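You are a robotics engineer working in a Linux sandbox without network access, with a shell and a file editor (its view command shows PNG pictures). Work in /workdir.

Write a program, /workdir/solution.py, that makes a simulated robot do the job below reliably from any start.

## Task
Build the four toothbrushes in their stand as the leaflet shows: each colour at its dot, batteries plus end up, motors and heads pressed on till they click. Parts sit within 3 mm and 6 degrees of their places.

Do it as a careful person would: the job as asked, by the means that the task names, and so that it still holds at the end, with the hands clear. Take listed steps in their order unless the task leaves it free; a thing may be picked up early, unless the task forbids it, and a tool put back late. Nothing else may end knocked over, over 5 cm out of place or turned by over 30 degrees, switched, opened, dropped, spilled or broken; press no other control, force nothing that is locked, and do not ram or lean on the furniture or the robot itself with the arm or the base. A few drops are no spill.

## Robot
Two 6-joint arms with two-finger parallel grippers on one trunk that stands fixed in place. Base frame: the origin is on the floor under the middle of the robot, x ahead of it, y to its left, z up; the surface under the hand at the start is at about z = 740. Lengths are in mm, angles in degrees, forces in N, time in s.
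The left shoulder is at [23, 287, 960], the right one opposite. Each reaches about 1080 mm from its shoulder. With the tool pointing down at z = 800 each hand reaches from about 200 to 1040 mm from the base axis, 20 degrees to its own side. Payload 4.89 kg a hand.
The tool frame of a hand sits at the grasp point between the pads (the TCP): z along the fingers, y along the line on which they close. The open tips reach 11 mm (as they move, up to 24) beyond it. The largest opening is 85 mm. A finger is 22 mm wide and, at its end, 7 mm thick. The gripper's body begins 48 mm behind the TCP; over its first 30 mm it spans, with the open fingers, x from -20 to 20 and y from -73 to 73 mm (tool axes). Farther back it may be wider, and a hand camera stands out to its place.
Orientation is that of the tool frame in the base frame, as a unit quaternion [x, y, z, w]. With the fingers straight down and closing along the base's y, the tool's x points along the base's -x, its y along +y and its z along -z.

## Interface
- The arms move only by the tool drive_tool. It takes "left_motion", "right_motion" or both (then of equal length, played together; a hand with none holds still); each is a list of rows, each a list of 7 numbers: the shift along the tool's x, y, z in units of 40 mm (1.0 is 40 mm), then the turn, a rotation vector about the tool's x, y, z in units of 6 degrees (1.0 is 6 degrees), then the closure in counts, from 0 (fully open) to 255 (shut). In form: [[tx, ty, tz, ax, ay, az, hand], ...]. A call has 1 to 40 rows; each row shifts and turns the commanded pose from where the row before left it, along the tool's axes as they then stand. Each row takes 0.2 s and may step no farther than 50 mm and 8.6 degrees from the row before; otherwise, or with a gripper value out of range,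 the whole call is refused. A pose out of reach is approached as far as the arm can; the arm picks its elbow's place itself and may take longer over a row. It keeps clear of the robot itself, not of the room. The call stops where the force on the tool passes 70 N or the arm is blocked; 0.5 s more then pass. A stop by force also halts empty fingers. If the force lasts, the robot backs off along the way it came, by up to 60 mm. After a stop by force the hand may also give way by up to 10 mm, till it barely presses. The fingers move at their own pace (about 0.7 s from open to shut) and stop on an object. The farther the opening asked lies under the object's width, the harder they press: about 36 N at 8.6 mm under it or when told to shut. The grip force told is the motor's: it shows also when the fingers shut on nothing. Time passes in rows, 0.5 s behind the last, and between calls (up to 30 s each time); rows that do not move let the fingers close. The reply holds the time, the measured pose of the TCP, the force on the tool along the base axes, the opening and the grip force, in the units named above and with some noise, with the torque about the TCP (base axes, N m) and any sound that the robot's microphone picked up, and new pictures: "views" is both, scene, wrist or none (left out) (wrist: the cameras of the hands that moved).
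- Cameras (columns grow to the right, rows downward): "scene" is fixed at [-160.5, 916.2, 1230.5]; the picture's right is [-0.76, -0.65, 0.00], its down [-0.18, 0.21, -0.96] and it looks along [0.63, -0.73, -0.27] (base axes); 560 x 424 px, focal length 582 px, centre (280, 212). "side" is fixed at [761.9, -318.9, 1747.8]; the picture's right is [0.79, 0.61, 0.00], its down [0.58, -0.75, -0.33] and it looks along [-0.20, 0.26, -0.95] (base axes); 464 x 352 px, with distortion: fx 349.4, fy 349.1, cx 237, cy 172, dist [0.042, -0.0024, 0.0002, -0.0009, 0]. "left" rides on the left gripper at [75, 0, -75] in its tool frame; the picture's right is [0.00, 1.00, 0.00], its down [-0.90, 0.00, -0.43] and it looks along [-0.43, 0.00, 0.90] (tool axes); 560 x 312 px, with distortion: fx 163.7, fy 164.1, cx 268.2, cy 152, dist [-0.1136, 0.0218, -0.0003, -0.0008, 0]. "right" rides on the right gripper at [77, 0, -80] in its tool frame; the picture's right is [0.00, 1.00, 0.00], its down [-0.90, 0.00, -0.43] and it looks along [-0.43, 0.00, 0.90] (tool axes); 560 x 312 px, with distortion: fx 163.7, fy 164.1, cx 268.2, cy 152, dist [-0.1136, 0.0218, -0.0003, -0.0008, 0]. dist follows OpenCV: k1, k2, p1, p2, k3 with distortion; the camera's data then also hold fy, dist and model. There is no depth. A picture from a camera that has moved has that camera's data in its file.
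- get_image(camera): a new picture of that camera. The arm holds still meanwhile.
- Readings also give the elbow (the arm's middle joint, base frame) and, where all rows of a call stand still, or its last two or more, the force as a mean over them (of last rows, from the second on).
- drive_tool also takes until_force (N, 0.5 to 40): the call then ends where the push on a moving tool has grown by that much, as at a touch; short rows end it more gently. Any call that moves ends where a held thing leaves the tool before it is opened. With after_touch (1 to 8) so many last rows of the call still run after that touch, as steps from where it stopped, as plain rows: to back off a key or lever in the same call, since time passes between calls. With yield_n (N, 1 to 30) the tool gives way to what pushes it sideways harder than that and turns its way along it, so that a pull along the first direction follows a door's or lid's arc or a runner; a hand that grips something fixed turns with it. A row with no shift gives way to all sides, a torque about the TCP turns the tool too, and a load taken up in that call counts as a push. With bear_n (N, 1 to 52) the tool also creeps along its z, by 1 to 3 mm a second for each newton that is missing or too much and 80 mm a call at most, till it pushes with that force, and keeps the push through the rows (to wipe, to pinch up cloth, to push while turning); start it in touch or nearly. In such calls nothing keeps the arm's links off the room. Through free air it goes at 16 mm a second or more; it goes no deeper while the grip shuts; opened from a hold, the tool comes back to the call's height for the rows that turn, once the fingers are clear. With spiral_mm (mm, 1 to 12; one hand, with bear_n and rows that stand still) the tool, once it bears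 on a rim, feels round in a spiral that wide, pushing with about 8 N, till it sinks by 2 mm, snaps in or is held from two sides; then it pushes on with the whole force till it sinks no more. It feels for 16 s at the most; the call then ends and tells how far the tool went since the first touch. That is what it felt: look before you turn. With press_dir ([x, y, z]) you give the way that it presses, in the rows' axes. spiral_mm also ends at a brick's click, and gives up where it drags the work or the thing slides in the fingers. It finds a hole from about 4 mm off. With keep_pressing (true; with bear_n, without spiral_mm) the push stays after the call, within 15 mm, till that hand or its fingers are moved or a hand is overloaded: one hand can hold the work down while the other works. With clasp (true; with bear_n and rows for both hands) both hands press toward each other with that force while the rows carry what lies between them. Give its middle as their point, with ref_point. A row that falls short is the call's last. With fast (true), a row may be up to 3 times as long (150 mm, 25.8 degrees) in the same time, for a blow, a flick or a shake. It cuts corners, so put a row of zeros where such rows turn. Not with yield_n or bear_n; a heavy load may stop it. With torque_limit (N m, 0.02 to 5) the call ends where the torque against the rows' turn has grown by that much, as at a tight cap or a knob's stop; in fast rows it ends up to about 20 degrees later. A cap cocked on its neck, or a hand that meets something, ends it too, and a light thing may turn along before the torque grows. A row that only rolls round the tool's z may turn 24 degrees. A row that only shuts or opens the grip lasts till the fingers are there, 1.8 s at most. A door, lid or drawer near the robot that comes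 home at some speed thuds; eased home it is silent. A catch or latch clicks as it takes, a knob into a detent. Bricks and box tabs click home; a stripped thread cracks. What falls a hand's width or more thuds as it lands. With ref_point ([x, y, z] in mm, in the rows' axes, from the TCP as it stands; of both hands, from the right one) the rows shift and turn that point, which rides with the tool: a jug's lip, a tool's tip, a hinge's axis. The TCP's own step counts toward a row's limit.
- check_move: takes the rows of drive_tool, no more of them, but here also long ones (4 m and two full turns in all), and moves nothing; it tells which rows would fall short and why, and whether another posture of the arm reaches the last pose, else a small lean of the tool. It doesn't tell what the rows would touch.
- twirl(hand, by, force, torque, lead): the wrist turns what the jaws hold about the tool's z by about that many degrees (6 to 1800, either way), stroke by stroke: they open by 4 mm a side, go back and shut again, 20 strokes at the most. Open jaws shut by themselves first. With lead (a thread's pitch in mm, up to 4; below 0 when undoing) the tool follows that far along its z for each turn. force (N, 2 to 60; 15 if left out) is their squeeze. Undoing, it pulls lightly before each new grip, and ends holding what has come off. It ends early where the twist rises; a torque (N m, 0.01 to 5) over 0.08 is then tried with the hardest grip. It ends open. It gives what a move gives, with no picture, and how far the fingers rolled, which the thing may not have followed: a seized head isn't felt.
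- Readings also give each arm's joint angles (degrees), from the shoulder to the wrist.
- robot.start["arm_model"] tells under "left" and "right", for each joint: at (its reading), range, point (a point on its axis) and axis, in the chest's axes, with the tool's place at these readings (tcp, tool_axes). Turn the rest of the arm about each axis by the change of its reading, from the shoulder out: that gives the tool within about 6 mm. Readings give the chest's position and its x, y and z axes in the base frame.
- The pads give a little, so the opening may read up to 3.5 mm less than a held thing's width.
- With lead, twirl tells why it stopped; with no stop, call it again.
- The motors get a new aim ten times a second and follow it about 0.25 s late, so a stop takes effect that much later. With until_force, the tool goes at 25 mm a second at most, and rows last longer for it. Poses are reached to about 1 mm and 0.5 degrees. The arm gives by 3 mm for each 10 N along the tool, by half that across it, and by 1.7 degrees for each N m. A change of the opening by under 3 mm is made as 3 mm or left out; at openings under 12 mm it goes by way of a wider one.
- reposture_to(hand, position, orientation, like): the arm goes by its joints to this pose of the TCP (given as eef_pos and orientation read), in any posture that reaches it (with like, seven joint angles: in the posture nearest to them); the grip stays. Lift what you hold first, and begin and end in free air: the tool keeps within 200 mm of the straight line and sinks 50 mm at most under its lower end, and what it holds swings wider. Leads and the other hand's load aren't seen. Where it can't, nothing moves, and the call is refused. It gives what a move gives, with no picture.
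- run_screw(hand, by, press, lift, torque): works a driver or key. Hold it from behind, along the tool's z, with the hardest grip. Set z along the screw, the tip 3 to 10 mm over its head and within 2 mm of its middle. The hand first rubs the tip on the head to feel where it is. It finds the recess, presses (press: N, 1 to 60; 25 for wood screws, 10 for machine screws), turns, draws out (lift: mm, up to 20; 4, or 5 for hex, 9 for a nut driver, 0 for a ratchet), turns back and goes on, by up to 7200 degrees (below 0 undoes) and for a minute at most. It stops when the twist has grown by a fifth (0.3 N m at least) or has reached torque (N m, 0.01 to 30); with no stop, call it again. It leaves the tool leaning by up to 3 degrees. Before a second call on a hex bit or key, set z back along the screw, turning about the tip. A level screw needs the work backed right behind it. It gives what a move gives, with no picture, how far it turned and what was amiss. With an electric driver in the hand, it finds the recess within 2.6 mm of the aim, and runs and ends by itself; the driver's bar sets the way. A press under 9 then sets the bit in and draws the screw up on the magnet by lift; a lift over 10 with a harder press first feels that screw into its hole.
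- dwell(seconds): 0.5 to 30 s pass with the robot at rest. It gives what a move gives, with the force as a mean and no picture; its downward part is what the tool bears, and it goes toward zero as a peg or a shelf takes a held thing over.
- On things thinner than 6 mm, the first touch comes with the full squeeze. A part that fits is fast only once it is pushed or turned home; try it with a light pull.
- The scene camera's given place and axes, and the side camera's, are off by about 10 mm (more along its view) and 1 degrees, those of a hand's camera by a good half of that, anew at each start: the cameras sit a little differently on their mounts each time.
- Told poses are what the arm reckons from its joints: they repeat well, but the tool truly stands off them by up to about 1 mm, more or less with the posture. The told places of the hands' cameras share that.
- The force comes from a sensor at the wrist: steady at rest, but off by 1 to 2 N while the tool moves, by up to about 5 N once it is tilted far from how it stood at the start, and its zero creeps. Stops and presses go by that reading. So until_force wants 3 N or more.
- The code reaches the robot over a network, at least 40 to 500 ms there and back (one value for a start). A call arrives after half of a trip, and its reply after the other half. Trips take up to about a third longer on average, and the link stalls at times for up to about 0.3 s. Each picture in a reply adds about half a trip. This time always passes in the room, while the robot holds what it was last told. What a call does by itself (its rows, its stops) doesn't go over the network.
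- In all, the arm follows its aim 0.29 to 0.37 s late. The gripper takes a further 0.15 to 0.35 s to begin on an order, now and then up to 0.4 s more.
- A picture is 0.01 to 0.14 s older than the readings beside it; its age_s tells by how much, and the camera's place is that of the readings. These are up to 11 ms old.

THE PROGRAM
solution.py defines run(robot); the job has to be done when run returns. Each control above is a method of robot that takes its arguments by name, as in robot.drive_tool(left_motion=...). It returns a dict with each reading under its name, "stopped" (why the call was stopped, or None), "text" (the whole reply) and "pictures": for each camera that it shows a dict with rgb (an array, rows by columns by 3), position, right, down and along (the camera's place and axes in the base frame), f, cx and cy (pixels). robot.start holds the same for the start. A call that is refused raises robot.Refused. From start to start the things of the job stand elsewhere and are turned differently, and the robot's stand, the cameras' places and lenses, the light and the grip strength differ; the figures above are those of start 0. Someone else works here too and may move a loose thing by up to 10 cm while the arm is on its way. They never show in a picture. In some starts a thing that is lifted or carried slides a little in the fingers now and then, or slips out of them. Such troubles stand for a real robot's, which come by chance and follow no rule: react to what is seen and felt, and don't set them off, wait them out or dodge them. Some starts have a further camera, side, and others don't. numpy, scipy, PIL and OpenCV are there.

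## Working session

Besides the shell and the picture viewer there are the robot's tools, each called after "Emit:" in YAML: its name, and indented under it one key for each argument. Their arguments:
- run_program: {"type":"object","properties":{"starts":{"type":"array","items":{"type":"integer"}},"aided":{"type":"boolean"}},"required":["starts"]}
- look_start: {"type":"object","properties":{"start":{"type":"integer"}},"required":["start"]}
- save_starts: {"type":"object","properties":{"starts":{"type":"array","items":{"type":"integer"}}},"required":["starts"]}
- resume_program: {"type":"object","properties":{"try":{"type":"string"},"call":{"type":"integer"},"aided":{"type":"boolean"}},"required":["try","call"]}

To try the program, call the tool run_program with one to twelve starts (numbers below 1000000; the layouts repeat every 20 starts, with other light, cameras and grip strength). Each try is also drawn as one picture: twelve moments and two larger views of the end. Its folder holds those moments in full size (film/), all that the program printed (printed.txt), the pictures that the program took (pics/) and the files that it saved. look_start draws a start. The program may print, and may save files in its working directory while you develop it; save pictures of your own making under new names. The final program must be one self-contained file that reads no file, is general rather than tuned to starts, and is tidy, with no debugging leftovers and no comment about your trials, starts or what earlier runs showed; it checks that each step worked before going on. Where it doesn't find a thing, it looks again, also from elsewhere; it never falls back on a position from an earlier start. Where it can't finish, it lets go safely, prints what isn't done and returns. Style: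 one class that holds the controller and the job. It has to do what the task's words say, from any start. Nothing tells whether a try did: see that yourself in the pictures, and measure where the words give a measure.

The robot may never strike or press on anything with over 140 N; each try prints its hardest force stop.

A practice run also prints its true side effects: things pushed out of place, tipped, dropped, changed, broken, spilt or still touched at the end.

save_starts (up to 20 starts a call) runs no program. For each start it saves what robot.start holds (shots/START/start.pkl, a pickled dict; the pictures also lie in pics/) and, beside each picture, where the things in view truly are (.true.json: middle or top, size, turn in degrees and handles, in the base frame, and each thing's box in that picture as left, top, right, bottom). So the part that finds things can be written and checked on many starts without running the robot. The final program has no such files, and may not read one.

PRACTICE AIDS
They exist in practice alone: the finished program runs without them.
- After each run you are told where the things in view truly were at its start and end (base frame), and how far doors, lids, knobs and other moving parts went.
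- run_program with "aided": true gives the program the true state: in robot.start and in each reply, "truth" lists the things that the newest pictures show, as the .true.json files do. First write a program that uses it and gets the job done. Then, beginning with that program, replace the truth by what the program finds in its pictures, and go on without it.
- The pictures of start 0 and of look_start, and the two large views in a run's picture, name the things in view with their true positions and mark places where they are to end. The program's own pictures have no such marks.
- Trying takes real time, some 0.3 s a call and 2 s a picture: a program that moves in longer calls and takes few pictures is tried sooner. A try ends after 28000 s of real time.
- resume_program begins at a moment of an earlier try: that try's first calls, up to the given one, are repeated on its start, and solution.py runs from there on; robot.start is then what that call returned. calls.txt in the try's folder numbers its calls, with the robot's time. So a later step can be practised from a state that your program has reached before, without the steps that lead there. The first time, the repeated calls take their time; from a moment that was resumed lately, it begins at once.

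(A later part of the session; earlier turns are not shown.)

Emit:
run_program:
  starts: [304,305,311,313]
  aided: true

```text
start 304: the program ran to its end; ended at 2384 s after 1258 calls; force stops 0; side effects: none; picture: runs/015_start304/film.png
truly, at the start (base frame, mm): toothbrush barrel middle [749.0, -97.0, 789.0], turned -176.0 degrees; toothbrush battery middle [787.0, 363.0, 765.0], turned 62.0 degrees; toothbrush barrel middle [637.0, 225.0, 789.0], turned -177.0 degrees; toothbrush battery middle [480.0, -30.0, 777.0], turned -89.0 degrees; toothbrush barrel middle [732.0, 233.0, 789.0], turned 32.0 degrees; toothbrush battery middle [539.0, -108.0, 777.0], turned -63.0 degrees; toothbrush barrel middle [744.0, 174.0, 789.0], turned -2.0 degrees; toothbrush battery middle [499.0, 20.0, 777.0], turned 149.0 degrees; red banded motor middle [736.0, -206.0, 764.0], turned 1.0 degrees; brush head middle [559.0, -305.0, 790.0], turned -90.0 degrees; yellow banded motor middle [631.0, -427.0, 752.0], turned -139.0 degrees; brush head middle [559.0, -155.0, 790.0], turned -90.0 degrees; green banded motor middle [658.0, -164.0, 764.0], turned -179.0 degrees; brush head middle [559.0, -255.0, 790.0], turned -90.0 degrees; blue banded motor middle [787.0, -235.0, 757.0], turned 20.0 degrees; brush head middle [559.0, -205.0, 790.0], turned -90.0 degrees
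truly, at the end (base frame, mm): toothbrush barrel middle [556.0, 59.0, 764.0], turned 129.0 degrees; toothbrush battery middle [669.0, -19.0, 799.0], turned 47.0 degrees; toothbrush barrel middle [670.0, 40.0, 797.0], turned -177.0 degrees; toothbrush battery middle [669.0, -80.0, 799.0], turned -132.0 degrees; toothbrush barrel middle [669.0, -20.0, 797.0], turned 41.0 degrees; toothbrush battery middle [554.0, 57.0, 763.0], turned 129.0 degrees; toothbrush barrel middle [670.0, -80.0, 797.0], turned 3.0 degrees; red banded motor middle [505.0, 17.0, 764.0], turned -51.0 degrees; brush head middle [463.0, -18.0, 763.0], turned -51.0 degrees; yellow banded motor middle [670.0, 40.0, 864.0], turned -88.0 degrees; brush head middle [668.0, 40.0, 918.0], turned -91.0 degrees; green banded motor middle [669.0, -20.0, 864.0], turned -89.0 degrees; brush head middle [665.0, -38.0, 927.0], turned -47.0 degrees; blue banded motor middle [670.0, -80.0, 864.0], turned -90.0 degrees; brush head middle [668.0, -80.0, 918.0], turned -92.0 degrees
Setback: the barrel has slipped.
Setback: the battery has slipped.
Setback: the battery has slipped.
Setback: the motor has slipped.
Setback: the motor has slipped.
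Setback: the motor has slipped.
Setback: the head does not go in.
Setback: the head has slipped.
Setback: the head has slipped.
Setback: the red head is not to be found.
Setback: the green head is not to be found.
Setback: the red head is not to be found.
Setback: the green head is not to be found.
Setback: the red head is not to be found.
Setback: the green head is not to be found.
Setback: the red head is not to be found.
Setback: the green head is not to be found.
Setback: the red head is not to be found.
Setback: the green head is not to be found.
Not fitted: red head, green head.
calls 1258 pics 359 sim 2384 real 2511 cpu 112 mem 225

start 305: the program ran to its end; ended at 2258 s after 1025 calls; force stops 0; side effects: none; picture: runs/015_start305/film.png
truly, at the start (base frame, mm): toothbrush barrel middle [638.0, 283.0, 789.0], turned 143.0 degrees; toothbrush battery middle [494.0, 435.0, 777.0], turned 69.0 degrees; toothbrush barrel middle [816.0, 399.0, 752.0], turned 83.0 degrees; toothbrush battery middle [487.0, 163.0, 777.0], turned -113.0 degrees; toothbrush barrel middle [785.0, 45.0, 778.0], turned 68.0 degrees; toothbrush battery middle [496.0, 243.0, 777.0], turned -29.0 degrees; toothbrush barrel middle [824.0, 185.0, 752.0], turned 92.0 degrees; toothbrush battery middle [480.0, -24.0, 777.0], turned -51.0 degrees; red banded motor middle [783.0, -64.0, 759.0], turned 66.0 degrees; brush head middle [559.0, -205.0, 790.0], turned -90.0 degrees; yellow banded motor middle [799.0, -203.0, 753.0], turned 118.0 degrees; brush head middle [559.0, -55.0, 790.0], turned -90.0 degrees; green banded motor middle [696.0, -55.0, 794.0], turned -90.0 degrees; brush head middle [559.0, -155.0, 790.0], turned -90.0 degrees; blue banded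 motor middle [696.0, -155.0, 794.0], turned -90.0 degrees; brush head middle [559.0, -105.0, 790.0], turned -90.0 degrees
truly, at the end (base frame, mm): toothbrush barrel middle [668.0, 200.0, 797.0], turned 159.0 degrees; toothbrush battery middle [668.0, 79.0, 799.0], turned 56.0 degrees; toothbrush barrel middle [669.0, 140.0, 797.0], turned 103.0 degrees; toothbrush battery middle [668.0, 200.0, 799.0], turned -99.0 degrees; toothbrush barrel middle [669.0, 80.0, 797.0], turned 82.0 degrees; toothbrush battery middle [669.0, 140.0, 799.0], turned -33.0 degrees; toothbrush barrel middle [669.0, 20.0, 797.0], turned 61.0 degrees; toothbrush battery middle [669.0, 20.0, 799.0], turned 88.0 degrees; red banded motor middle [668.0, 200.0, 864.0], turned -92.0 degrees; brush head middle [667.0, 200.0, 919.0], turned -91.0 degrees; yellow banded motor middle [669.0, 140.0, 864.0], turned -91.0 degrees; brush head middle [667.0, 140.0, 918.0], turned -93.0 degrees; green banded motor middle [669.0, 80.0, 864.0], turned -92.0 degrees; brush head middle [667.0, 80.0, 918.0], turned -91.0 degrees; blue banded motor middle [669.0, 20.0, 864.0], turned -90.0 degrees; brush head middle [668.0, 20.0, 918.0], turned -91.0 degrees
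Setback: the barrel does not go home.
Setback: the battery has slipped.
Setback: the battery has slipped.
Setback: the battery has slipped.
Setback: the motor has slipped.
Setback: the motor has slipped.
Setback: the motor does not go in.
Setback: the blue motor is not to be found.
Setback: the motor does not go in.
All four toothbrushes are built.
calls 1025 pics 259 sim 2258 real 2510 cpu 96 mem 225

start 311: the program ran to its end; ended at 2919 s after 1430 calls; force stops 0; side effects: none; picture: runs/015_start311/film.png
truly, at the start (base frame, mm): toothbrush barrel middle [802.0, 160.0, 789.0], turned 18.0 degrees; toothbrush battery middle [609.0, -3.0, 777.0], turned -47.0 degrees; toothbrush barrel middle [689.0, 201.0, 789.0], turned 155.0 degrees; toothbrush battery middle [529.0, 358.0, 777.0], turned 125.0 degrees; toothbrush barrel middle [806.0, -93.0, 789.0], turned 4.0 degrees; toothbrush battery middle [696.0, 384.0, 765.0], turned 122.0 degrees; toothbrush barrel middle [809.0, 342.0, 789.0], turned 25.0 degrees; toothbrush battery middle [599.0, 102.0, 777.0], turned 7.0 degrees; red banded motor middle [805.0, -183.0, 764.0], turned 116.0 degrees; brush head middle [609.0, -305.0, 790.0], turned -90.0 degrees; yellow banded motor middle [778.0, -285.0, 764.0], turned 11.0 degrees; brush head middle [609.0, -155.0, 790.0], turned -90.0 degrees; green banded motor middle [804.0, -144.0, 764.0], turned 114.0 degrees; brush head middle [609.0, -255.0, 790.0], turned -90.0 degrees; blue banded motor middle [921.0, -217.0, 752.0], turned 2.0 degrees; brush head middle [609.0, -205.0, 790.0], turned -90.0 degrees
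truly, at the end (base frame, mm): toothbrush barrel middle [720.0, 100.0, 797.0], turned 176.0 degrees; toothbrush battery middle [720.0, 100.0, 799.0], turned 93.0 degrees; toothbrush barrel middle [719.0, 40.0, 797.0], turned 172.0 degrees; toothbrush battery middle [721.0, -19.0, 799.0], turned 93.0 degrees; toothbrush barrel middle [720.0, -19.0, 797.0], turned -144.0 degrees; toothbrush battery middle [720.0, -105.0, 797.0], turned 91.0 degrees; toothbrush barrel middle [723.0, -105.0, 798.0], turned -89.0 degrees; toothbrush battery middle [719.0, 39.0, 799.0], turned 34.0 degrees; red banded motor middle [559.0, 109.0, 788.0], turned -20.0 degrees; brush head middle [609.0, -305.0, 790.0], turned -90.0 degrees; yellow banded motor middle [719.0, 40.0, 864.0], turned -89.0 degrees; brush head middle [718.0, 40.0, 918.0], turned -91.0 degrees; green banded motor middle [720.0, -19.0, 864.0], turned -90.0 degrees; brush head middle [719.0, -19.0, 918.0], turned -90.0 degrees; blue banded motor middle [657.0, -106.0, 798.0], turned 91.0 degrees; brush head middle [602.0, -106.0, 798.0], turned 91.0 degrees
Setback: the barrel has slipped.
Setback: the barrel has slipped.
Setback: the barrel has slipped.
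Setback: the battery has slipped.
Setback: the motor has slipped.
Setback: the motor has slipped.
Setback: the motor does not go in.
Setback: the motor touches too early.
Setback: the motor has slipped.
Setback: the fingers missed the red motor.
Setback: the fingers missed the red motor.
Setback: the fingers missed the red motor.
Setback: the fingers missed the red motor.
Setback: the red motor does not click.
Setback: the fingers missed the red motor.
Setback: the red motor does not click.
Setback: the red motor is not where it was.
Setback: the fingers missed the red motor.
Setback: the red motor does not click.
Setback: the fingers missed the red motor.
Setback: the red motor is not where it was.
Setback: the fingers missed the red motor.
Setback: the fingers missed the red motor.
Setback: the fingers missed the red motor.
Setback: the fingers missed the red motor.
Setback: the fingers missed the red motor.
Setback: the fingers missed the red motor.
Setback: the red motor is not where it was.
Setback: the head has slipped.
Setback: the head does not go in.
Setback: the head has slipped.
Setback: the spot is not free.
Setback: the head has slipped.
Setback: the blue head is not to be found.
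Setback: the blue head is not to be found.
Setback: the blue head is not to be found.
Setback: the blue head is not to be found.
Setback: the blue head is not to be found.
Not fitted: red motor, red head, blue head.
calls 1430 pics 369 sim 2919 real 3083 cpu 133 mem 230

start 313: the program ran to its end; ended at 1827 s after 966 calls; force stops 4, the hardest at 94 N; side effects: none; picture: runs/015_start313/film.png
truly, at the start (base frame, mm): toothbrush barrel middle [814.0, 37.0, 752.0], turned 86.0 degrees; toothbrush battery middle [790.0, 331.0, 747.0], turned 138.0 degrees; toothbrush barrel middle [660.0, 170.0, 789.0], turned -20.0 degrees; toothbrush battery middle [611.0, 120.0, 777.0], turned -158.0 degrees; toothbrush barrel middle [765.0, 200.0, 789.0], turned 75.0 degrees; toothbrush battery middle [543.0, -42.0, 777.0], turned 142.0 degrees; toothbrush barrel middle [795.0, 129.0, 777.0], turned -124.0 degrees; toothbrush battery middle [520.0, -169.0, 777.0], turned -119.0 degrees; red banded motor middle [736.0, -241.0, 764.0], turned 149.0 degrees; brush head middle [559.0, -355.0, 790.0], turned -90.0 degrees; yellow banded motor middle [732.0, -424.0, 752.0], turned -51.0 degrees; brush head middle [559.0, -205.0, 790.0], turned -90.0 degrees; green banded motor middle [790.0, -198.0, 753.0], turned 68.0 degrees; brush head middle [559.0, -305.0, 790.0], turned -90.0 degrees; blue banded motor middle [787.0, -295.0, 753.0], turned -122.0 degrees; brush head middle [559.0, -255.0, 790.0], turned -90.0 degrees
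truly, at the end (base frame, mm): toothbrush barrel middle [670.0, 50.0, 797.0], turned 73.0 degrees; toothbrush battery middle [671.0, -10.0, 799.0], turned 55.0 degrees; toothbrush barrel middle [671.0, -10.0, 797.0], turned -12.0 degrees; toothbrush battery middle [670.0, 50.0, 799.0], turned -133.0 degrees; toothbrush barrel middle [567.0, -47.0, 764.0], turned 93.0 degrees; toothbrush battery middle [670.0, -129.0, 799.0], turned 124.0 degrees; toothbrush barrel middle [671.0, -129.0, 797.0], turned -95.0 degrees; toothbrush battery middle [562.0, -48.0, 763.0], turned -87.0 degrees; red banded motor middle [670.0, 50.0, 864.0], turned -92.0 degrees; brush head middle [668.0, 50.0, 918.0], turned -90.0 degrees; yellow banded motor middle [671.0, -10.0, 864.0], turned -90.0 degrees; brush head middle [669.0, -10.0, 918.0], turned -91.0 degrees; green banded motor middle [501.0, -51.0, 764.0], turned -87.0 degrees; brush head middle [446.0, -53.0, 762.0], turned -87.0 degrees; blue banded motor middle [671.0, -129.0, 864.0], turned -89.0 degrees; brush head middle [669.0, -129.0, 918.0], turned -91.0 degrees
Setback: the barrel has slipped.
Setback: the barrel has slipped.
Setback: the motor does not go in.
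Setback: the motor has slipped.
Setback: the head does not go in.
Setback: the right arm was stopped in row 3 (right hand): the force on the tool passed its limit at 80 N (the readings are from after the stop); the commanded pose is now the measured one.
Setback: the right arm was stopped in row 2 (right hand): the force on the tool passed its limit at 80 N (the readings are from after the stop); the commanded pose is now the measured one.
Setback: the right arm was stopped in row 4 (right hand): the force on the tool passed its limit at 72 N (the readings are from after the stop); the commanded pose is now the measured one.
Setback: the right arm was stopped in row 3 (right hand): the force on the tool passed its limit at 94 N (the readings are from after the stop); the commanded pose is now the measured one.
Setback: the green head is not where it was.
Setback: the green head is not to be found.
Setback: the green head is not where it was.
Setback: the green head is not to be found.
Setback: the green head is not to be found.
Not fitted: green head.
calls 966 pics 244 sim 1827 real 2018 cpu 72 mem 230
```

```bash
cd /workdir; grep -n "FAULT\|SETBACK\|press_from_top\|turn_to_front\|inside\|unload\|LOSE\|search_all" runs/015_start313/log.txt | cut -c1-170
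```

```text
38:[93 t172 r190]  LOSE battery/red (-58.3,160.4,24.5) review
67:[133 t242 r263]  FAULT travel barrel/blue (75.2,65.9,84.6)
68:[135 t245 r266]  SETBACK the barrel has slipped
69:[135 t245 r266]   unload False F(-0.3,0.6,-0.1) w0.0 foot(75.21,65.82,84.60) t0.2
71:[136 t246 r267]  LOSE barrel/blue (75.3,65.7,122.1) unload
81:[154 t287 r304]  FAULT travel barrel/red (-61.7,95.5,96.9)
82:[156 t290 r308]  SETBACK the barrel has slipped
83:[156 t290 r308]   unload False F(0.3,-0.2,0.1) w0.0 foot(-61.77,95.59,96.95) t90.1
85:[157 t291 r309]  LOSE barrel/red (-99.3,95.6,96.9) unload
89:[169 t321 r335]  LOSE barrel/red (-98.7,95.9,12.3) review
154:[260 t498 r535]   inside battery/red True
174:[289 t553 r590]   inside battery/green True
193:[315 t596 r631]   inside battery/blue True
238:[382 t734 r765]   inside battery/yellow True
277:[436 t842 r881]   turn_to_front motor/yellow
308:[482 t939 r985]  FAULT seat motor/blue (-0.4,-89.6,87.3)
313:[488 t963 r1043]  SETBACK the motor does not go in
314:[488 t963 r1043]   unload False F(-0.3,-0.2,2.9) w23.6 foot(0.33,-89.04,87.20) t0.2
398:[608 t1213 r1310]  FAULT travel motor/red (-84.2,26.7,84.8)
399:[610 t1216 r1313]  SETBACK the motor has slipped
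400:[610 t1216 r1313]   unload False F(-0.3,0.9,-0.2) w0.0 foot(-84.25,26.63,84.80) t0.3
402:[611 t1217 r1314]  LOSE motor/red (-84.4,26.6,121.3) unload
487:[720 t1415 r1550]  FAULT seat head/green (0.4,-29.7,153.0)
502:[742 t1442 r1606]  SETBACK the head does not go in
503:[742 t1442 r1606]   unload False F(0.5,-0.4,-0.4) w12.8 foot(0.95,-31.79,158.30) t0.2
508:[746 t1448 r1619]   unload False F(-3.5,-1.2,6.6) w12.4 foot(-127.18,0.95,111.51) t0.9
513:[750 t1453 r1630]   unload False F(-3.7,-0.5,5.6) w12.0 foot(-126.54,3.30,110.90) t0.3
516:[753 t1457 r1640]   unload False F(-3.4,-0.4,4.1) w12.0 foot(-128.08,3.67,109.91) t0.9
520:[757 t1462 r1652]   unload True F(-2.4,-0.6,5.3) w12.4 foot(-126.42,3.00,109.40) t0.8
539:[778 t1497 r1708]  FAULT weak head/blue
545:[786 t1509 r1726]   press_from_top head/blue
558:[804 t1540 r1769]  LOSE head/green (-127.0,2.8,146.8) examine
559:[804 t1540 r1769]  SETBACK the green head is not where it was
562:[810 t1556 r1783]  search_all head/green
567:[847 t1617 r1836]  SETBACK the green head is not to be found
569:[847 t1617 r1836]  search_all head/green
572:[885 t1681 r1896]  LOSE head/green (-110.3,-7.5,11.2) examine
573:[885 t1681 r1896]  SETBACK the green head is not where it was
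576:[893 t1704 r1916]  search_all head/green
579:[928 t1761 r1964]  SETBACK the green head is not to be found
581:[928 t1761 r1964]  search_all head/green
584:[963 t1820 r2013]  SETBACK the green head is not to be found
```

```bash
cd /workdir && sed -n 300,322p runs/015_start313/log.txt | cut -c1-150; echo ...; sed -n 478,512p runs/015_start313/log.txt | cut -c1-150
```

```text
[472 t920 r960]   last look d(-0.2,-0.4,0.0) met0.79 like1.67  | true d(-0.5,0.9,-0.3) t0 yaw81.0
[473 t923 r962]   guarded False F(0.0,-0.6,0.0) w40.0 tcp(-119.5,-1.3,34.6)
[474 t924 r964]   grip 0 F(-0.4,-0.6,0.5) w24.0 tcp(-119.5,-1.3,34.7)
[477 t933 r976]   off aim F(-0.2,-0.5,-0.8) w23.6 foot(-1.06,-91.64,112.10) t0.2
[479 t936 r981]   steer (0.05,0.69,0.30)
[480 t937 r982]   steer (0.16,-0.05,0.50)
[481 t938 r984]   steer (0.06,0.05,0.30)
[482 t939 r985]   steer (-0.04,0.05,0.30)
[482 t939 r985]  FAULT seat motor/blue (-0.4,-89.6,87.3)
[484 t942 r989]   grip 0 F(0.2,-0.7,0.2) w23.6 foot(-0.36,-89.64,87.40) t0.2
[485 t943 r993]   guarded True F(0.3,-0.5,1.3) w23.6 foot(-0.16,-89.64,87.40) t0.2
[486 t960 r1037]   bear 7 {'spiral_mm': 4} F(0.3,-0.7,6.4) w23.6 foot(0.50,-88.96,87.00) t0.2
[487 t962 r1041]   bear 3  F(0.3,-1.2,2.7) w23.6 foot(0.37,-89.08,87.20) t0.2
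[488 t963 r1043]  SETBACK the motor does not go in
[488 t963 r1043]   unload False F(-0.3,-0.2,2.9) w23.6 foot(0.33,-89.04,87.20) t0.2
[489 t964 r1045]   grip 0 F(0.0,-0.6,2.4) w23.6 foot(0.33,-89.04,87.20) t0.2
[492 t972 r1056]   guarded True F(-0.1,-0.9,0.2) w23.6 foot(-120.61,0.13,11.00) t0.2
[493 t973 r1058]   grip 36 F(-0.5,-0.8,-0.1) w36.4 tcp(-120.2,0.1,45.7)
[494 t975 r1060] == advance motor/blue
[499 t984 r1068]   locate True d(-0.2,-0.5,-11.0) met0.82 like1.73 
[499 t984 r1068]  examined motor/blue right [497, 499] mot:b m(-120.7,-0.4,36.5) t0.0 f-135.7  | true d(-0.1,1.0,-0.3) t0 yaw-45.0
[499 t984 r1068]  plan right m-0.0 slant0 roll-0 down0 open40 gap11.8 {'yaw': 360.0, 'cost': 0.0}
[501 t990 r1072]   guarded False F(0.6,-0.5,0.0) w40.4 tcp(-120.8,-0.5,79.4)
...
[708 t1396 r1526]  plan right m-1.0 slant0 roll0 down0 open20 gap3.3 {'yaw': 0.0, 'cost': 0.0}
[710 t1401 r1529]   guarded False F(-0.4,-0.5,-0.2) w20.0 tcp(-107.9,-265.0,111.8)
[711 t1401 r1530]   last look d(-0.6,-0.0,-0.0) met0.89 like0.72  | true d(-1.9,0.1,0.5) t0 yaw-90.0
[712 t1404 r1532]   guarded False F(0.0,-0.3,-0.4) w20.0 tcp(-108.1,-264.5,67.5)
[713 t1406 r1535]   grip 0 F(0.1,-0.2,0.3) w12.4 tcp(-108.1,-264.5,67.5)
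[717 t1412 r1543]   steer (0.02,-0.26,0.70)
[718 t1413 r1545]   steer (-0.58,0.24,0.50)
[719 t1414 r1548]   steer (-0.68,0.34,-0.00)
[720 t1415 r1550]   steer (0.52,0.44,0.50)
[720 t1415 r1550]  FAULT seat head/green (0.4,-29.7,153.0)
[722 t1418 r1555]   grip 0 F(-0.4,-0.5,0.1) w12.8 foot(0.35,-29.69,153.00) t0.2
[723 t1420 r1558]   guarded True F(-0.3,-0.1,-0.3) w12.8 foot(0.55,-29.39,151.40) t0.2
[725 t1422 r1562]   steer (0.09,0.34,0.30)
[726 t1424 r1565]   guarded True F(-0.1,-0.8,0.7) w12.8 foot(2.05,-29.59,151.10) t0.2
[728 t1426 r1570]   steer (-0.38,0.24,0.20)
[729 t1427 r1574]   guarded True F(-0.3,-0.3,0.0) w12.8 foot(-2.05,-29.99,151.30) t0.2
[731 t1429 r1578]   steer (-0.78,0.07,-0.30)
[732 t1431 r1581]   guarded True F(0.5,-0.3,0.4) w12.8 foot(0.35,-28.19,151.10) t0.2
[734 t1433 r1585]   steer (-0.18,-0.33,0.20)
[735 t1434 r1589]   guarded True F(0.3,-0.4,0.5) w12.8 foot(-0.85,-32.29,151.60) t0.2
[737 t1437 r1594]   steer (0.22,-0.23,-0.00)
[738 t1438 r1597]   guarded True F(0.0,0.1,0.3) w12.8 foot(-1.15,-28.69,151.60) t0.2
[740 t1440 r1601]   steer (-0.28,-0.03,-0.30)
[741 t1442 r1604]   guarded True F(-0.4,-0.2,0.3) w12.8 foot(0.85,-31.69,151.50) t0.2
[742 t1442 r1606]  SETBACK the head does not go in
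[742 t1442 r1606]   unload False F(0.5,-0.4,-0.4) w12.8 foot(0.95,-31.79,158.30) t0.2
[743 t1443 r1608]   grip 0 F(0.3,-0.7,-0.8) w12.8 foot(0.85,-31.79,158.10) t0.2
[745 t1445 r1617]   !! snap None
[745 t1447 r1617]   off aim F(-32.2,0.5,57.5) w12.4 foot(-128.93,1.61,109.91) t0.8
[746 t1447 r1619]   !! None stopped in row 3 (right hand): the force on the tool passed its limit at 80 N (the readings are from after the stop); the 
[746 t1448 r1619]   unload False F(-3.5,-1.2,6.6) w12.4 foot(-127.18,0.95,111.51) t0.9
[747 t1449 r1621]   grip 0 F(-3.1,-1.6,5.3) w12.4 foot(-127.58,0.58,111.41) t0.8
[748 t1450 r1624]   off aim F(-0.1,-0.2,-1.0) w12.0 foot(-126.44,1.62,149.30) t0.4
[749 t1452 r1628]   off aim F(-35.5,-2.1,59.1) w12.0 foot(-128.30,3.70,110.00) t0.3
[750 t1452 r1630]   !! None stopped in row 2 (right hand): the force on the tool passed its limit at 80 N (the readings are from after the stop); the 
```

```bash
cd /workdir && grep -n "FAULT\|SETBACK\|press_from_top\|turn_to_front\|unload\|LOSE\|search_all" runs/015_start304/log.txt | cut -c1-130 | head -50
```

```text
81:[153 t294 r319]  FAULT travel barrel/red (39.1,-7.0,93.2)
82:[155 t297 r324]  SETBACK the barrel has slipped
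83:[155 t297 r324]   unload False F(0.2,-0.6,-0.7) w0.0 foot(39.71,-7.37,93.60) t0.4
85:[156 t298 r324]  LOSE barrel/red (39.9,-7.4,131.1) unload
167:[278 t541 r588]  FAULT travel battery/yellow (-97.9,18.5,85.5)
169:[280 t544 r591]  SETBACK the battery has slipped
170:[280 t544 r591]   unload False F(-0.2,-0.2,0.1) w0.0 foot(-97.98,18.39,85.40) t0.3
172:[281 t545 r591]  LOSE battery/yellow (-97.9,18.4,109.9) unload
188:[305 t589 r630]  FAULT seat battery/green (-0.3,-30.9,87.3)
189:[307 t592 r632]  SETBACK the battery has slipped
190:[307 t592 r632]   unload False F(-0.3,-0.2,-0.2) w0.0 foot(-0.42,-30.88,87.20) t0.3
192:[308 t592 r633]  LOSE battery/green (-0.5,-30.8,111.7) unload
216:[346 t666 r701]  LOSE motor/red (67.7,-216.3,12.7) review
265:[422 t832 r860]  FAULT travel motor/yellow (-0.5,30.0,113.3)
266:[424 t835 r864]  SETBACK the motor has slipped
267:[424 t835 r864]   unload False F(-0.1,-0.7,0.5) w17.2 foot(-0.48,30.26,112.90) t0.1
321:[508 t1020 r1064]  FAULT travel motor/blue (-95.5,-24.0,100.5)
323:[510 t1022 r1067]  SETBACK the motor has slipped
324:[510 t1022 r1067]   unload False F(0.6,-0.4,-0.4) w0.0 foot(-94.83,-23.84,100.17) t92.5
326:[511 t1023 r1068]  LOSE motor/blue (-69.9,-50.4,98.6) unload
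351:[554 t1129 r1170]  FAULT travel motor/red (-53.5,66.7,105.8)
352:[556 t1132 r1173]  SETBACK the motor has slipped
353:[556 t1132 r1173]   unload False F(0.1,-1.0,-0.3) w0.0 foot(-53.50,66.75,105.70) t0.6
355:[557 t1133 r1174]  LOSE motor/red (-53.9,66.7,142.2) unload
386:[603 t1232 r1290]  FAULT weak motor/green
392:[612 t1247 r1308]   press_from_top motor/green
439:[678 t1388 r1464]  FAULT weak motor/red
445:[687 t1404 r1485]   press_from_top motor/red
501:[765 t1562 r1672]   turn_to_front motor/blue
521:[794 t1616 r1736]  FAULT seat head/red (-0.4,90.3,152.7)
536:[816 t1642 r1787]  SETBACK the head does not go in
537:[816 t1642 r1787]   unload False F(0.4,-0.2,-1.4) w12.8 foot(1.26,88.72,158.00) t0.4
540:[819 t1646 r1795]   unload False F(0.3,-0.2,-0.7) w0.0 foot(-119.49,0.64,84.40) t0.4
542:[820 t1647 r1796]  LOSE head/red (-119.6,0.6,122.6) unload
579:[870 t1740 r1917]  FAULT seat head/green (-1.3,-28.9,150.7)
580:[872 t1742 r1920]  SETBACK the head has slipped
581:[872 t1742 r1920]   unload False F(0.2,0.1,-0.4) w0.0 foot(-1.32,-28.95,150.60) t0.3
583:[873 t1743 r1921]  LOSE head/green (-1.2,-28.8,188.4) unload
609:[907 t1805 r2001]  search_all head/red
613:[943 t1860 r2050]  SETBACK the red head is not to be found
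615:[943 t1860 r2050]  search_all head/green
617:[977 t1912 r2097]  SETBACK the green head is not to be found
619:[977 t1912 r2097]  search_all head/red
622:[1012 t1969 r2146]  SETBACK the red head is not to be found
624:[1012 t1969 r2146]  search_all head/green
627:[1047 t2026 r2199]  SETBACK the green head is not to be found
629:[1047 t2026 r2199]  search_all head/red
631:[1081 t2084 r2250]  SETBACK the red head is not to be found
633:[1081 t2084 r2250]  search_all head/green
635:[1115 t2141 r2301]  SETBACK the green head is not to be found
```

```bash
cd /workdir && grep -n "FAULT\|SETBACK\|press_from_top\|turn_to_front\|unload\|LOSE\|search_all" runs/015_start311/log.txt | cut -c1-120 | sed -n 12,75p
```

```text
89:[171 t340 r364]  LOSE barrel/green (-114.4,-66.1,122.4) unload
191:[322 t649 r697]  FAULT travel battery/red (0.9,89.1,112.6)
192:[324 t652 r700]  SETBACK the battery has slipped
193:[324 t652 r700]   unload False F(-0.1,0.3,0.3) w0.0 foot(0.87,89.13,112.60) t0.3
195:[325 t653 r701]  LOSE battery/red (0.8,89.2,137.1) unload
279:[452 t905 r962]  FAULT travel motor/blue (-92.1,-20.6,84.3)
280:[454 t908 r967]  SETBACK the motor has slipped
281:[454 t908 r967]   unload False F(-1.6,0.5,0.7) w0.0 foot(-92.05,-20.59,84.30) t0.1
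283:[455 t909 r968]  LOSE motor/blue (-92.1,-20.6,120.8) unload
293:[473 t948 r1011]  FAULT travel motor/yellow (40.6,-286.4,97.1)
294:[475 t950 r1014]  SETBACK the motor has slipped
295:[475 t950 r1014]   unload False F(-1.2,-1.7,1.2) w0.0 foot(40.83,-286.27,97.35) t85.5
297:[476 t951 r1015]  LOSE motor/yellow (40.3,-249.9,100.2) unload
361:[569 t1147 r1230]  FAULT seat motor/green (1.4,-30.2,86.2)
366:[575 t1171 r1288]  SETBACK the motor does not go in
367:[575 t1171 r1288]   unload False F(-1.2,0.7,3.7) w23.5 foot(2.05,-30.33,86.00) t0.3
381:[598 t1212 r1336]  SETBACK the motor touches too early
382:[598 t1212 r1336]   unload False F(-1.4,1.1,2.2) w23.5 foot(0.55,-29.87,99.50) t0.3
403:[634 t1302 r1435]  LOSE motor/green (-120.0,-0.7,52.7) review
411:[642 t1320 r1454]  FAULT travel motor/red (-14.6,91.0,107.9)
412:[644 t1323 r1457]  SETBACK the motor has slipped
413:[644 t1323 r1457]   unload False F(0.2,0.7,-0.1) w0.0 foot(-14.58,91.07,107.90) t0.2
415:[645 t1324 r1458]  LOSE motor/red (-14.5,91.1,144.4) unload
441:[684 t1403 r1541]   turn_to_front motor/green
453:[704 t1441 r1577]   turn_to_front motor/red
458:[709 t1452 r1585]  SETBACK the fingers missed the red motor
464:[719 t1477 r1605]   turn_to_front motor/red
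469:[724 t1489 r1614]  SETBACK the fingers missed the red motor
473:[729 t1498 r1621]   turn_to_front motor/red
478:[734 t1510 r1630]  SETBACK the fingers missed the red motor
486:[748 t1538 r1653]   turn_to_front motor/red
491:[753 t1552 r1665]  SETBACK the fingers missed the red motor
499:[766 t1578 r1691]   press_from_top motor/red
502:[770 t1586 r1698]  SETBACK the red motor does not click
507:[776 t1601 r1712]   turn_to_front motor/red
512:[781 t1612 r1720]  SETBACK the fingers missed the red motor
520:[794 t1636 r1742]   press_from_top motor/red
523:[798 t1643 r1749]  SETBACK the red motor does not click
525:[798 t1643 r1749]  search_all motor/yellow
578:[905 t1848 r1982]  LOSE motor/red (1.1,88.9,122.1) examine
579:[905 t1848 r1982]  SETBACK the red motor is not where it was
584:[916 t1872 r2003]   turn_to_front motor/red
589:[921 t1886 r2013]  SETBACK the fingers missed the red motor
593:[926 t1895 r2022]   press_from_top motor/red
596:[931 t1904 r2030]  SETBACK the red motor does not click
600:[935 t1912 r2037]   turn_to_front motor/red
605:[940 t1926 r2047]  SETBACK the fingers missed the red motor
608:[945 t1934 r2055]  LOSE motor/red (-4.2,90.0,116.9) examine
609:[945 t1934 r2055]  SETBACK the red motor is not where it was
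615:[957 t1968 r2083]   turn_to_front motor/red
620:[962 t1985 r2098]  SETBACK the fingers missed the red motor
624:[967 t1996 r2109]   turn_to_front motor/red
629:[972 t2010 r2121]  SETBACK the fingers missed the red motor
633:[977 t2020 r2130]   turn_to_front motor/red
639:[985 t2044 r2154]  SETBACK the fingers missed the red motor
643:[990 t2056 r2165]   turn_to_front motor/red
648:[995 t2070 r2179]  SETBACK the fingers missed the red motor
653:[1003 t2098 r2201]   turn_to_front motor/red
661:[1015 t2131 r2235]   turn_to_front motor/red
666:[1022 t2154 r2254]  SETBACK the fingers missed the red motor
670:[1028 t2170 r2269]   turn_to_front motor/red
675:[1035 t2192 r2288]  SETBACK the fingers missed the red motor
678:[1041 t2209 r2301]  LOSE motor/red (-3.2,88.3,108.7) examine
679:[1041 t2209 r2301]  SETBACK the red motor is not where it was
```

```bash
cd /workdir && sed -n 175,445p src/d_find.py
```

```text
        level = view.level[index].reshape(len(bases), 2, 2, -1).astype(np.float32)
        edge = (ramp(np.abs(level[:, :, 0] - level[:, :, 1]), 0, 9) - 0.3) * seen
        score += (0.9 if kind == 'motor' else 0.4) * edge.mean((1, 2)) * eye[:, 2] / np.linalg.norm(eye, axis=1)
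    return score, shown @ painted


def likeness(part, views, least=0.12):
    """How well views bear out a part where it is (about 1 at best); None where they don't see that place."""
    marks = np.array([match(part.kind, part.colour, part.base[None], part.axis[None], view) for view in views])
    score, shown = marks.sum((0, 2))
    return score / shown if shown > least else None


def spots(colour, views, area, leaflet):
    """Places in an area where views show this shade just over the ground, the best first."""
    step = 3
    grid = plane_grid(np.arange(area[0], area[1], step), np.arange(area[2], area[3], step), 0)
    grid[..., 2] = ground(grid) + 9
    total, count = 0, 0
    for view in views:
        index, distance = look_up(view, grid)
        weight = (distance < view.depth[index] + 4) * (200 / np.maximum(distance, 150)) ** 3
        shade = cv2.dilate(view.shades[..., SHADES.index(colour)].clip(0).astype(np.uint8), np.ones((3, 3)))
        total, count = total + weight * shade[index] / 100, count + weight
    heat = cv2.GaussianBlur(np.float32(total / (count + 0.25)), (0, 0), 1.3)
    peaks = (heat == ndimage.maximum_filter(heat, 9)) & (heat > 0.12)
    peaks &= within(TABLE, grid) & ~within(TRAY, grid) & (leaflet_gap(leaflet, grid) > 0)
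    return grid[peaks][np.argsort(-heat[peaks])].astype(float)


def best_pose(kind, colour, spot, views, rng, guess=None):
    """The pose of a part near a spot that fits the views best, and its likeness."""
    shape = SHAPES[kind]
    around = spot + np.array([[0, 0, 3], [10, 0, 8], [-10, 0, 8], [0, 10, 8], [0, -10, 8], [0, 0, 20]])
    worth = np.array([visible(view, around).mean() * 170 / max(np.linalg.norm(view.p - spot), 140) for view in views])
    chosen = [k for k in np.argsort(-worth)[:7] if worth[k] > 0.15]
    if not chosen:
        return None, -1

    def score(poses):
        axes = poses[:, 3:]
        bases = poses[:, :3] - shape.middle * axes
        marks = sum(worth[k] * match(kind, colour, bases, axes, views[k])[0] for k in chosen) / worth[chosen].sum()
        return marks - 0.02 * np.maximum(np.abs(height_over_ground(kind, bases, axes)) - 1.5, 0)

    def mutate(poses, scale):
        axes = unit(poses[:, 3:] + scale * rng.normal(0, 0.14, (len(poses), 3)))
        upright = (np.abs(axes[:, 2]) > 0.95) & (rng.random(len(poses)) < 0.6)
        axes[upright] = np.sign(axes[upright, 2:]) * UP
        slide = scale * rng.normal(0, shape.middle / 5, (len(poses), 1)) * axes
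        return np.c_[poses[:, :3] + slide + scale * rng.normal(0, 2.2, (len(poses), 3)), axes]

    results = []
    for count, lean, spread, scatter in ((400, 90, 9, 3.5), (130, 0, 0, 7), (30, 180, 0, 3.5)):
        lean = np.radians(lean + spread * rng.standard_t(3, (count, 1)))
        axes = np.sin(lean) * heading(rng.uniform(0, 360, count)) + np.cos(lean) * UP
        centres = spot + rng.normal(0, scatter, (count, 3)) + rng.uniform(-0.6, 0.6, (count, 1)) * shape.middle * axes
        centres[:, 2] -= height_over_ground(kind, centres - shape.middle * axes, axes)
        results.append(evolve(score, np.c_[centres, axes], mutate, rng, 4, keep=8 if spread else 3, brood=12))
    pose = max(results, key=lambda result: result[1])[0]
    ends = [pose, pose * [1, 1, 1, -1, -1, -1]] + ([np.r_[along(guess, shape.middle), guess.axis]] if guess else [])
    results = [evolve(score, end[None], mutate, rng, 7, keep=5, brood=14) for end in ends]
    pose, mark = max(results, key=lambda result: result[1])
    return make_part(kind, colour, pose[:3] - shape.middle * pose[3:], pose[3:]), mark


def outline(part, view):
    """Points on the edges that a view sees of a part, with the edges' directions."""
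    shape = SHAPES[part.kind]
    offset = view.p - part.base
    height = offset @ part.axis
    front = unit(offset - height * part.axis)
    side = np.cross(part.axis, front)
    points, ways = [], []
    keep = (shape.outward > 0.5) & (shape.surface != 'tuft')
    slope = np.repeat(-shape.endwise[keep] / shape.outward[keep], 2)
    shift = np.ravel(shape.width[keep, None] * [-0.25, 0.25])
    s, r = np.repeat(shape.s[keep], 2) + shift, np.repeat(shape.r[keep], 2) + shift * slope
    cos = (r + slope * (height - s)) / max(offset @ front, 1e-3)
    s, r, slope, cos = (x[np.abs(cos) < 0.9, None] for x in (s, r, slope, cos))
    for sign in (-1, 1):
        spoke = cos * front + sign * np.sqrt(1 - cos ** 2) * side
        points.append(part.base + s * part.axis + r * spoke)
        ways.append(part.axis + slope * spoke)
    for s, r in RIMS[part.kind]:
        spoke = spokes(part.axis, np.linspace(0, 360, int(2.5 * r) + 4, endpoint=False))
        points.append(along(part, s) + r * spoke)
        ways.append(np.cross(part.axis, spoke))
    points, ways = np.vstack(points), np.vstack(ways)
    sight = points[:, None] + unit(view.p - points)[:, None] * np.array([1.5, 3, 6, 10, 15, 21, 28, 36, 46, 58])[:, None]
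    free = (depth_inside(part, sight).max(1) < 0.15) & visible(view, points)
    return points[free], ways[free]


def edge_offsets(view, points, ways, span):
    """How far the picture's edges lie from points (in pixels), their weights, and pixels per mm of shift."""
    pixels = project(view, points)
    tangent = project(view, points + 0.1 * ways) - pixels
    normal = unit(tangent[:, ::-1] * [1, -1])
    steps = np.arange(-span - 1, span + 1.01, 0.5)
    strip = pixels[:, None, None] + normal[:, None, None] * steps[:, None] \
        + unit(tangent)[:, None, None] * np.array([-0.8, 0, 0.8])[:, None, None]
    profile = ndimage.gaussian_filter1d(sample(view.rgb.astype(np.float32), strip).mean(1), 1.0, axis=1)
    slope = np.linalg.norm(profile[:, 2:] - profile[:, :-2], axis=2)
    peak = (slope[:, 1:-1] > slope[:, :-2]) & (slope[:, 1:-1] >= slope[:, 2:])
    appeal = peak * np.sqrt(slope[:, 1:-1]) * np.exp(-0.7 * (steps[2:-2] / span) ** 2)
    k, row = appeal.argmax(1), np.arange(len(points))
    before, top, after = slope[row, k], slope[row, k + 1], slope[row, k + 2]
    offsets = steps[k + 2] + 0.25 * (after - before) / np.maximum(2 * top - before - after, 1e-6)
    gains = np.stack([np.sum((project(view, points + 0.1 * e) - pixels) * normal, 1) for e in np.eye(3)], 1) / 0.1
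    return offsets, ramp(top, 2, 12) * (appeal.max(1) > 0), gains


def fit_edges(part, views, shift=(9, 9, 9), lean=(20, 20, 20), frame=np.eye(3), spans=(3, 2.5, 2, 1.5, 1.5)):
    """Move a part onto its edges in the views. shift and lean tell how unsure its pose is, along frame's axes.

    Returns the part and the share of its edges that were met.
    """
    pivot, total, met = middle(part), np.zeros(6), 0.0
    stiffness = np.diag(0.6 / np.r_[shift, np.radians(lean)])
    fitted = part
    for span in spans:
        rows = []
        for view in views:
            points, ways = outline(fitted, view)
            if len(points):
                offsets, weights, gains = edge_offsets(view, points, ways, span)
                rows.append(np.c_[gains @ frame, np.cross(points - middle(fitted), gains) @ frame, offsets, weights])
        if not rows:
            return part, 0.0
        rows, step = np.vstack(rows), np.zeros(6)
        for tolerance in (span / 2, span / 3, span / 4):
            weight = np.sqrt(rows[:, 7] / (1 + ((rows[:, 6] - rows[:, :6] @ step) / tolerance) ** 2) / 4)
            step = np.linalg.lstsq(np.vstack([rows[:, :6] * weight[:, None], stiffness]),
                                   np.r_[rows[:, 6] * weight, -stiffness @ total], rcond=None)[0]
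        total += step
        met = np.mean((np.abs(rows[:, 6] - rows[:, :6] @ step) < 0.8) & (rows[:, 7] > 0))
        R = Rotation.from_rotvec(frame @ total[3:]).as_matrix()
        fitted = moved(part, pivot + frame @ total[:3] - R @ pivot, R)
    return fitted, met


def refine(part, views):
    """A resting part, fitted to its edges. One that is about upright on the ground is taken to stand on it."""
    part = fit_edges(part, views)[0]
    upright = abs(part.axis[2]) > np.cos(np.radians(7))
    if upright:
        axis = np.sign(part.axis[2]) * UP
        part = make_part(part.kind, part.colour, middle(part) - SHAPES[part.kind].length / 2 * axis, axis)
    for _ in range(2):
        gap = height_over_ground(part.kind, part.base[None], part.axis[None])[0]
        resting = abs(gap) < (12 if upright and part.kind == 'head' else 4 if upright else 2.5)
        part.base[2] -= gap * resting
        part = fit_edges(part, views, (9, 9, 0.03 if resting else 9), (1e-3 if upright else 1,) * 3, spans=(2, 1.5))[0]
    return part


def find_part(kind, colour, views, area, leaflet, rng):
    """The best match for a part in an area, or None; views have to hide the parts that are known."""
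    found = []
    for spot in spots(colour, views, area, leaflet)[:6]:
        part, mark = best_pose(kind, colour, spot, views, rng)
        if part:
            near = sorted(views, key=lambda view: np.linalg.norm(view.p - middle(part)))[:7]
            part = refine(part, near)
            if is_there(part, near):
                found.append((mark + edges_met(part, near), part))
    return max(found, key=lambda result: result[0])[1] if found else None


def find_mounted(kind, colour, seat, views):
    """A motor or a head that has fallen into its place, or None."""
    part = refine(make_part(kind, colour, seat + (8 if kind == 'head' else 1.5) * UP, UP), views)
    return part if mounted(part) and (likeness(part, views) or 0) > 0.35 and edges_met(part, views) > 0.4 else None


def edges_met(part, views):
    return fit_edges(part, views, spans=(1.5,))[1]


def is_there(part, views):
    """Whether views show a loose part that rests on the ground in this pose."""
    mark, met = likeness(part, views), edges_met(part, views)
    least = -0.25 if part.kind == 'battery' and (tilt(part) > 45 or met > 0.75) else 0.1
    resting = abs(height_over_ground(part.kind, part.base[None], part.axis[None])[0]) < 3.5
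    return resting and mark is not None and mark > least and met > 0.58


def turned_over(part):
    return make_part(part.kind, part.colour, along(part, SHAPES[part.kind].length), -part.axis)


def brightness(view, points):
    """The median brightness at points, as the logarithm of its ratio to the board's."""
    return np.median(sample(view.level.astype(np.float32), project(view, points)), axis=-1) / 50


def bore_contrast(part, views):
    """How much darker the middle of a barrel's top end is than its rim; None where no view faces that end."""
    end, steps, weights = along(part, SHAPES['barrel'].length), [], []
    for view in views:
        sight = unit(view.p - end)
        across = unit(np.cross(part.axis, sight))
        ring = np.array([turn(part.axis, angle + side) @ across for side in (0, 180) for angle in range(-30, 31, 10)])
        rim, bore = end + (BORE + 1.5) * ring, end + np.vstack([2 * ring, 4.5 * ring])
        if sight @ part.axis > 0.35 and visible(view, np.vstack([rim, bore])).mean() > 0.8:
            steps.append(brightness(view, rim.reshape(2, -1, 3)).min() - brightness(view, bore))
            weights.append((sight @ part.axis) ** 6)
    return np.average(steps, weights=weights) if steps else None


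def mark_way(part, views):
    """The way that a motor's button or a head's coloured tufts point, or None where they aren't seen."""
    height, radius, size = MARKS[part.kind]
    angles = np.arange(0, 360, 3)
    ways = spokes(part.axis, angles)
    patch = along(part, height + np.linspace(-0.8, 0.8, 9) * size)[:, None] + radius * ways
    total, count = 0, 0
    for view in views:
        weight = visible(view, patch) * ramp(np.sum(unit(view.p - patch) * ways, -1), 0.15, 0.7) ** 2
        shade = sample(view.shades[..., SHADES.index(part.colour)].astype(np.float32), project(view, patch))
        total, count = total + weight * ramp(shade, -35, 60), count + weight
    strength = (total / (count + 0.02)).mean(0)
    smooth = ndimage.uniform_filter1d(strength, 13, mode='wrap')
    if smooth.max() < 0.2:
        return None
    offsets = wrap(angles - angles[smooth.argmax()])
    return spokes(part.axis, angles[smooth.argmax()] + np.average(offsets, weights=strength * (np.abs(offsets) < 36)))


def locate(guess, views, rng, fitted):
    """The part that close views show near a guess, or None."""
    if fitted:
        part = refine(guess, views)
        mark = likeness(part, views)
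        if mark is not None and mark < 0.1:
            return None
    else:
        part = best_pose(guess.kind, guess.colour, along(guess, SHAPES[guess.kind].middle), views, rng, guess)[0]
        part = part and refine(part, views)
        if not (part and is_there(part, views)):
            return None
    if part.kind == 'barrel':
        part = part if part.axis @ guess.axis > 0 else turned_over(part)
        top, foot = bore_contrast(part, views), bore_contrast(turned_over(part), views)
        standing = abs(part.axis[2]) > 0.99
        known = guess.sure and not standing and part.axis @ guess.axis > 0.9
        if not known and (OPEN_BORE if foot is None else foot) > (OPEN_BORE if top is None else top):
            part = turned_over(part)
        part.sure = known or standing and (top, foot) != (None, None)
    elif part.kind in MARKS:
        part.facing = mark_way(part, views) if tilt(part) < 1 else None
    return part


def side_to_see(part, views):
    """From where a part has yet to be seen: zero for any new side, None where it is known well enough."""
    if part.kind == 'barrel' and not part.sure:
        if all(abs(unit(view.p - middle(part)) @ part.axis) < 0.78 for view in views):
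            return unit(part.axis * [1, 1, 0]) * np.sign(part.axis @ FRONT + 1e-6)
    if part.kind in MARKS and tilt(part) < 1:
        if part.facing is None:
            return unit(FRONT + UP) if part.kind == 'head' and not views else np.zeros(3)
        if all(unit((view.p - part.base) * [1, 1, 0]) @ part.facing < 0.88 for view in views):
            return unit(part.facing + UP)
    return None


def has_moved(part, views):
    fitted, met = fit_edges(part, views, (2, 2, 0.5), (1, 1, 1))
    return met < 0.5 or np.linalg.norm(middle(fitted) - middle(part)) > 2.5
```

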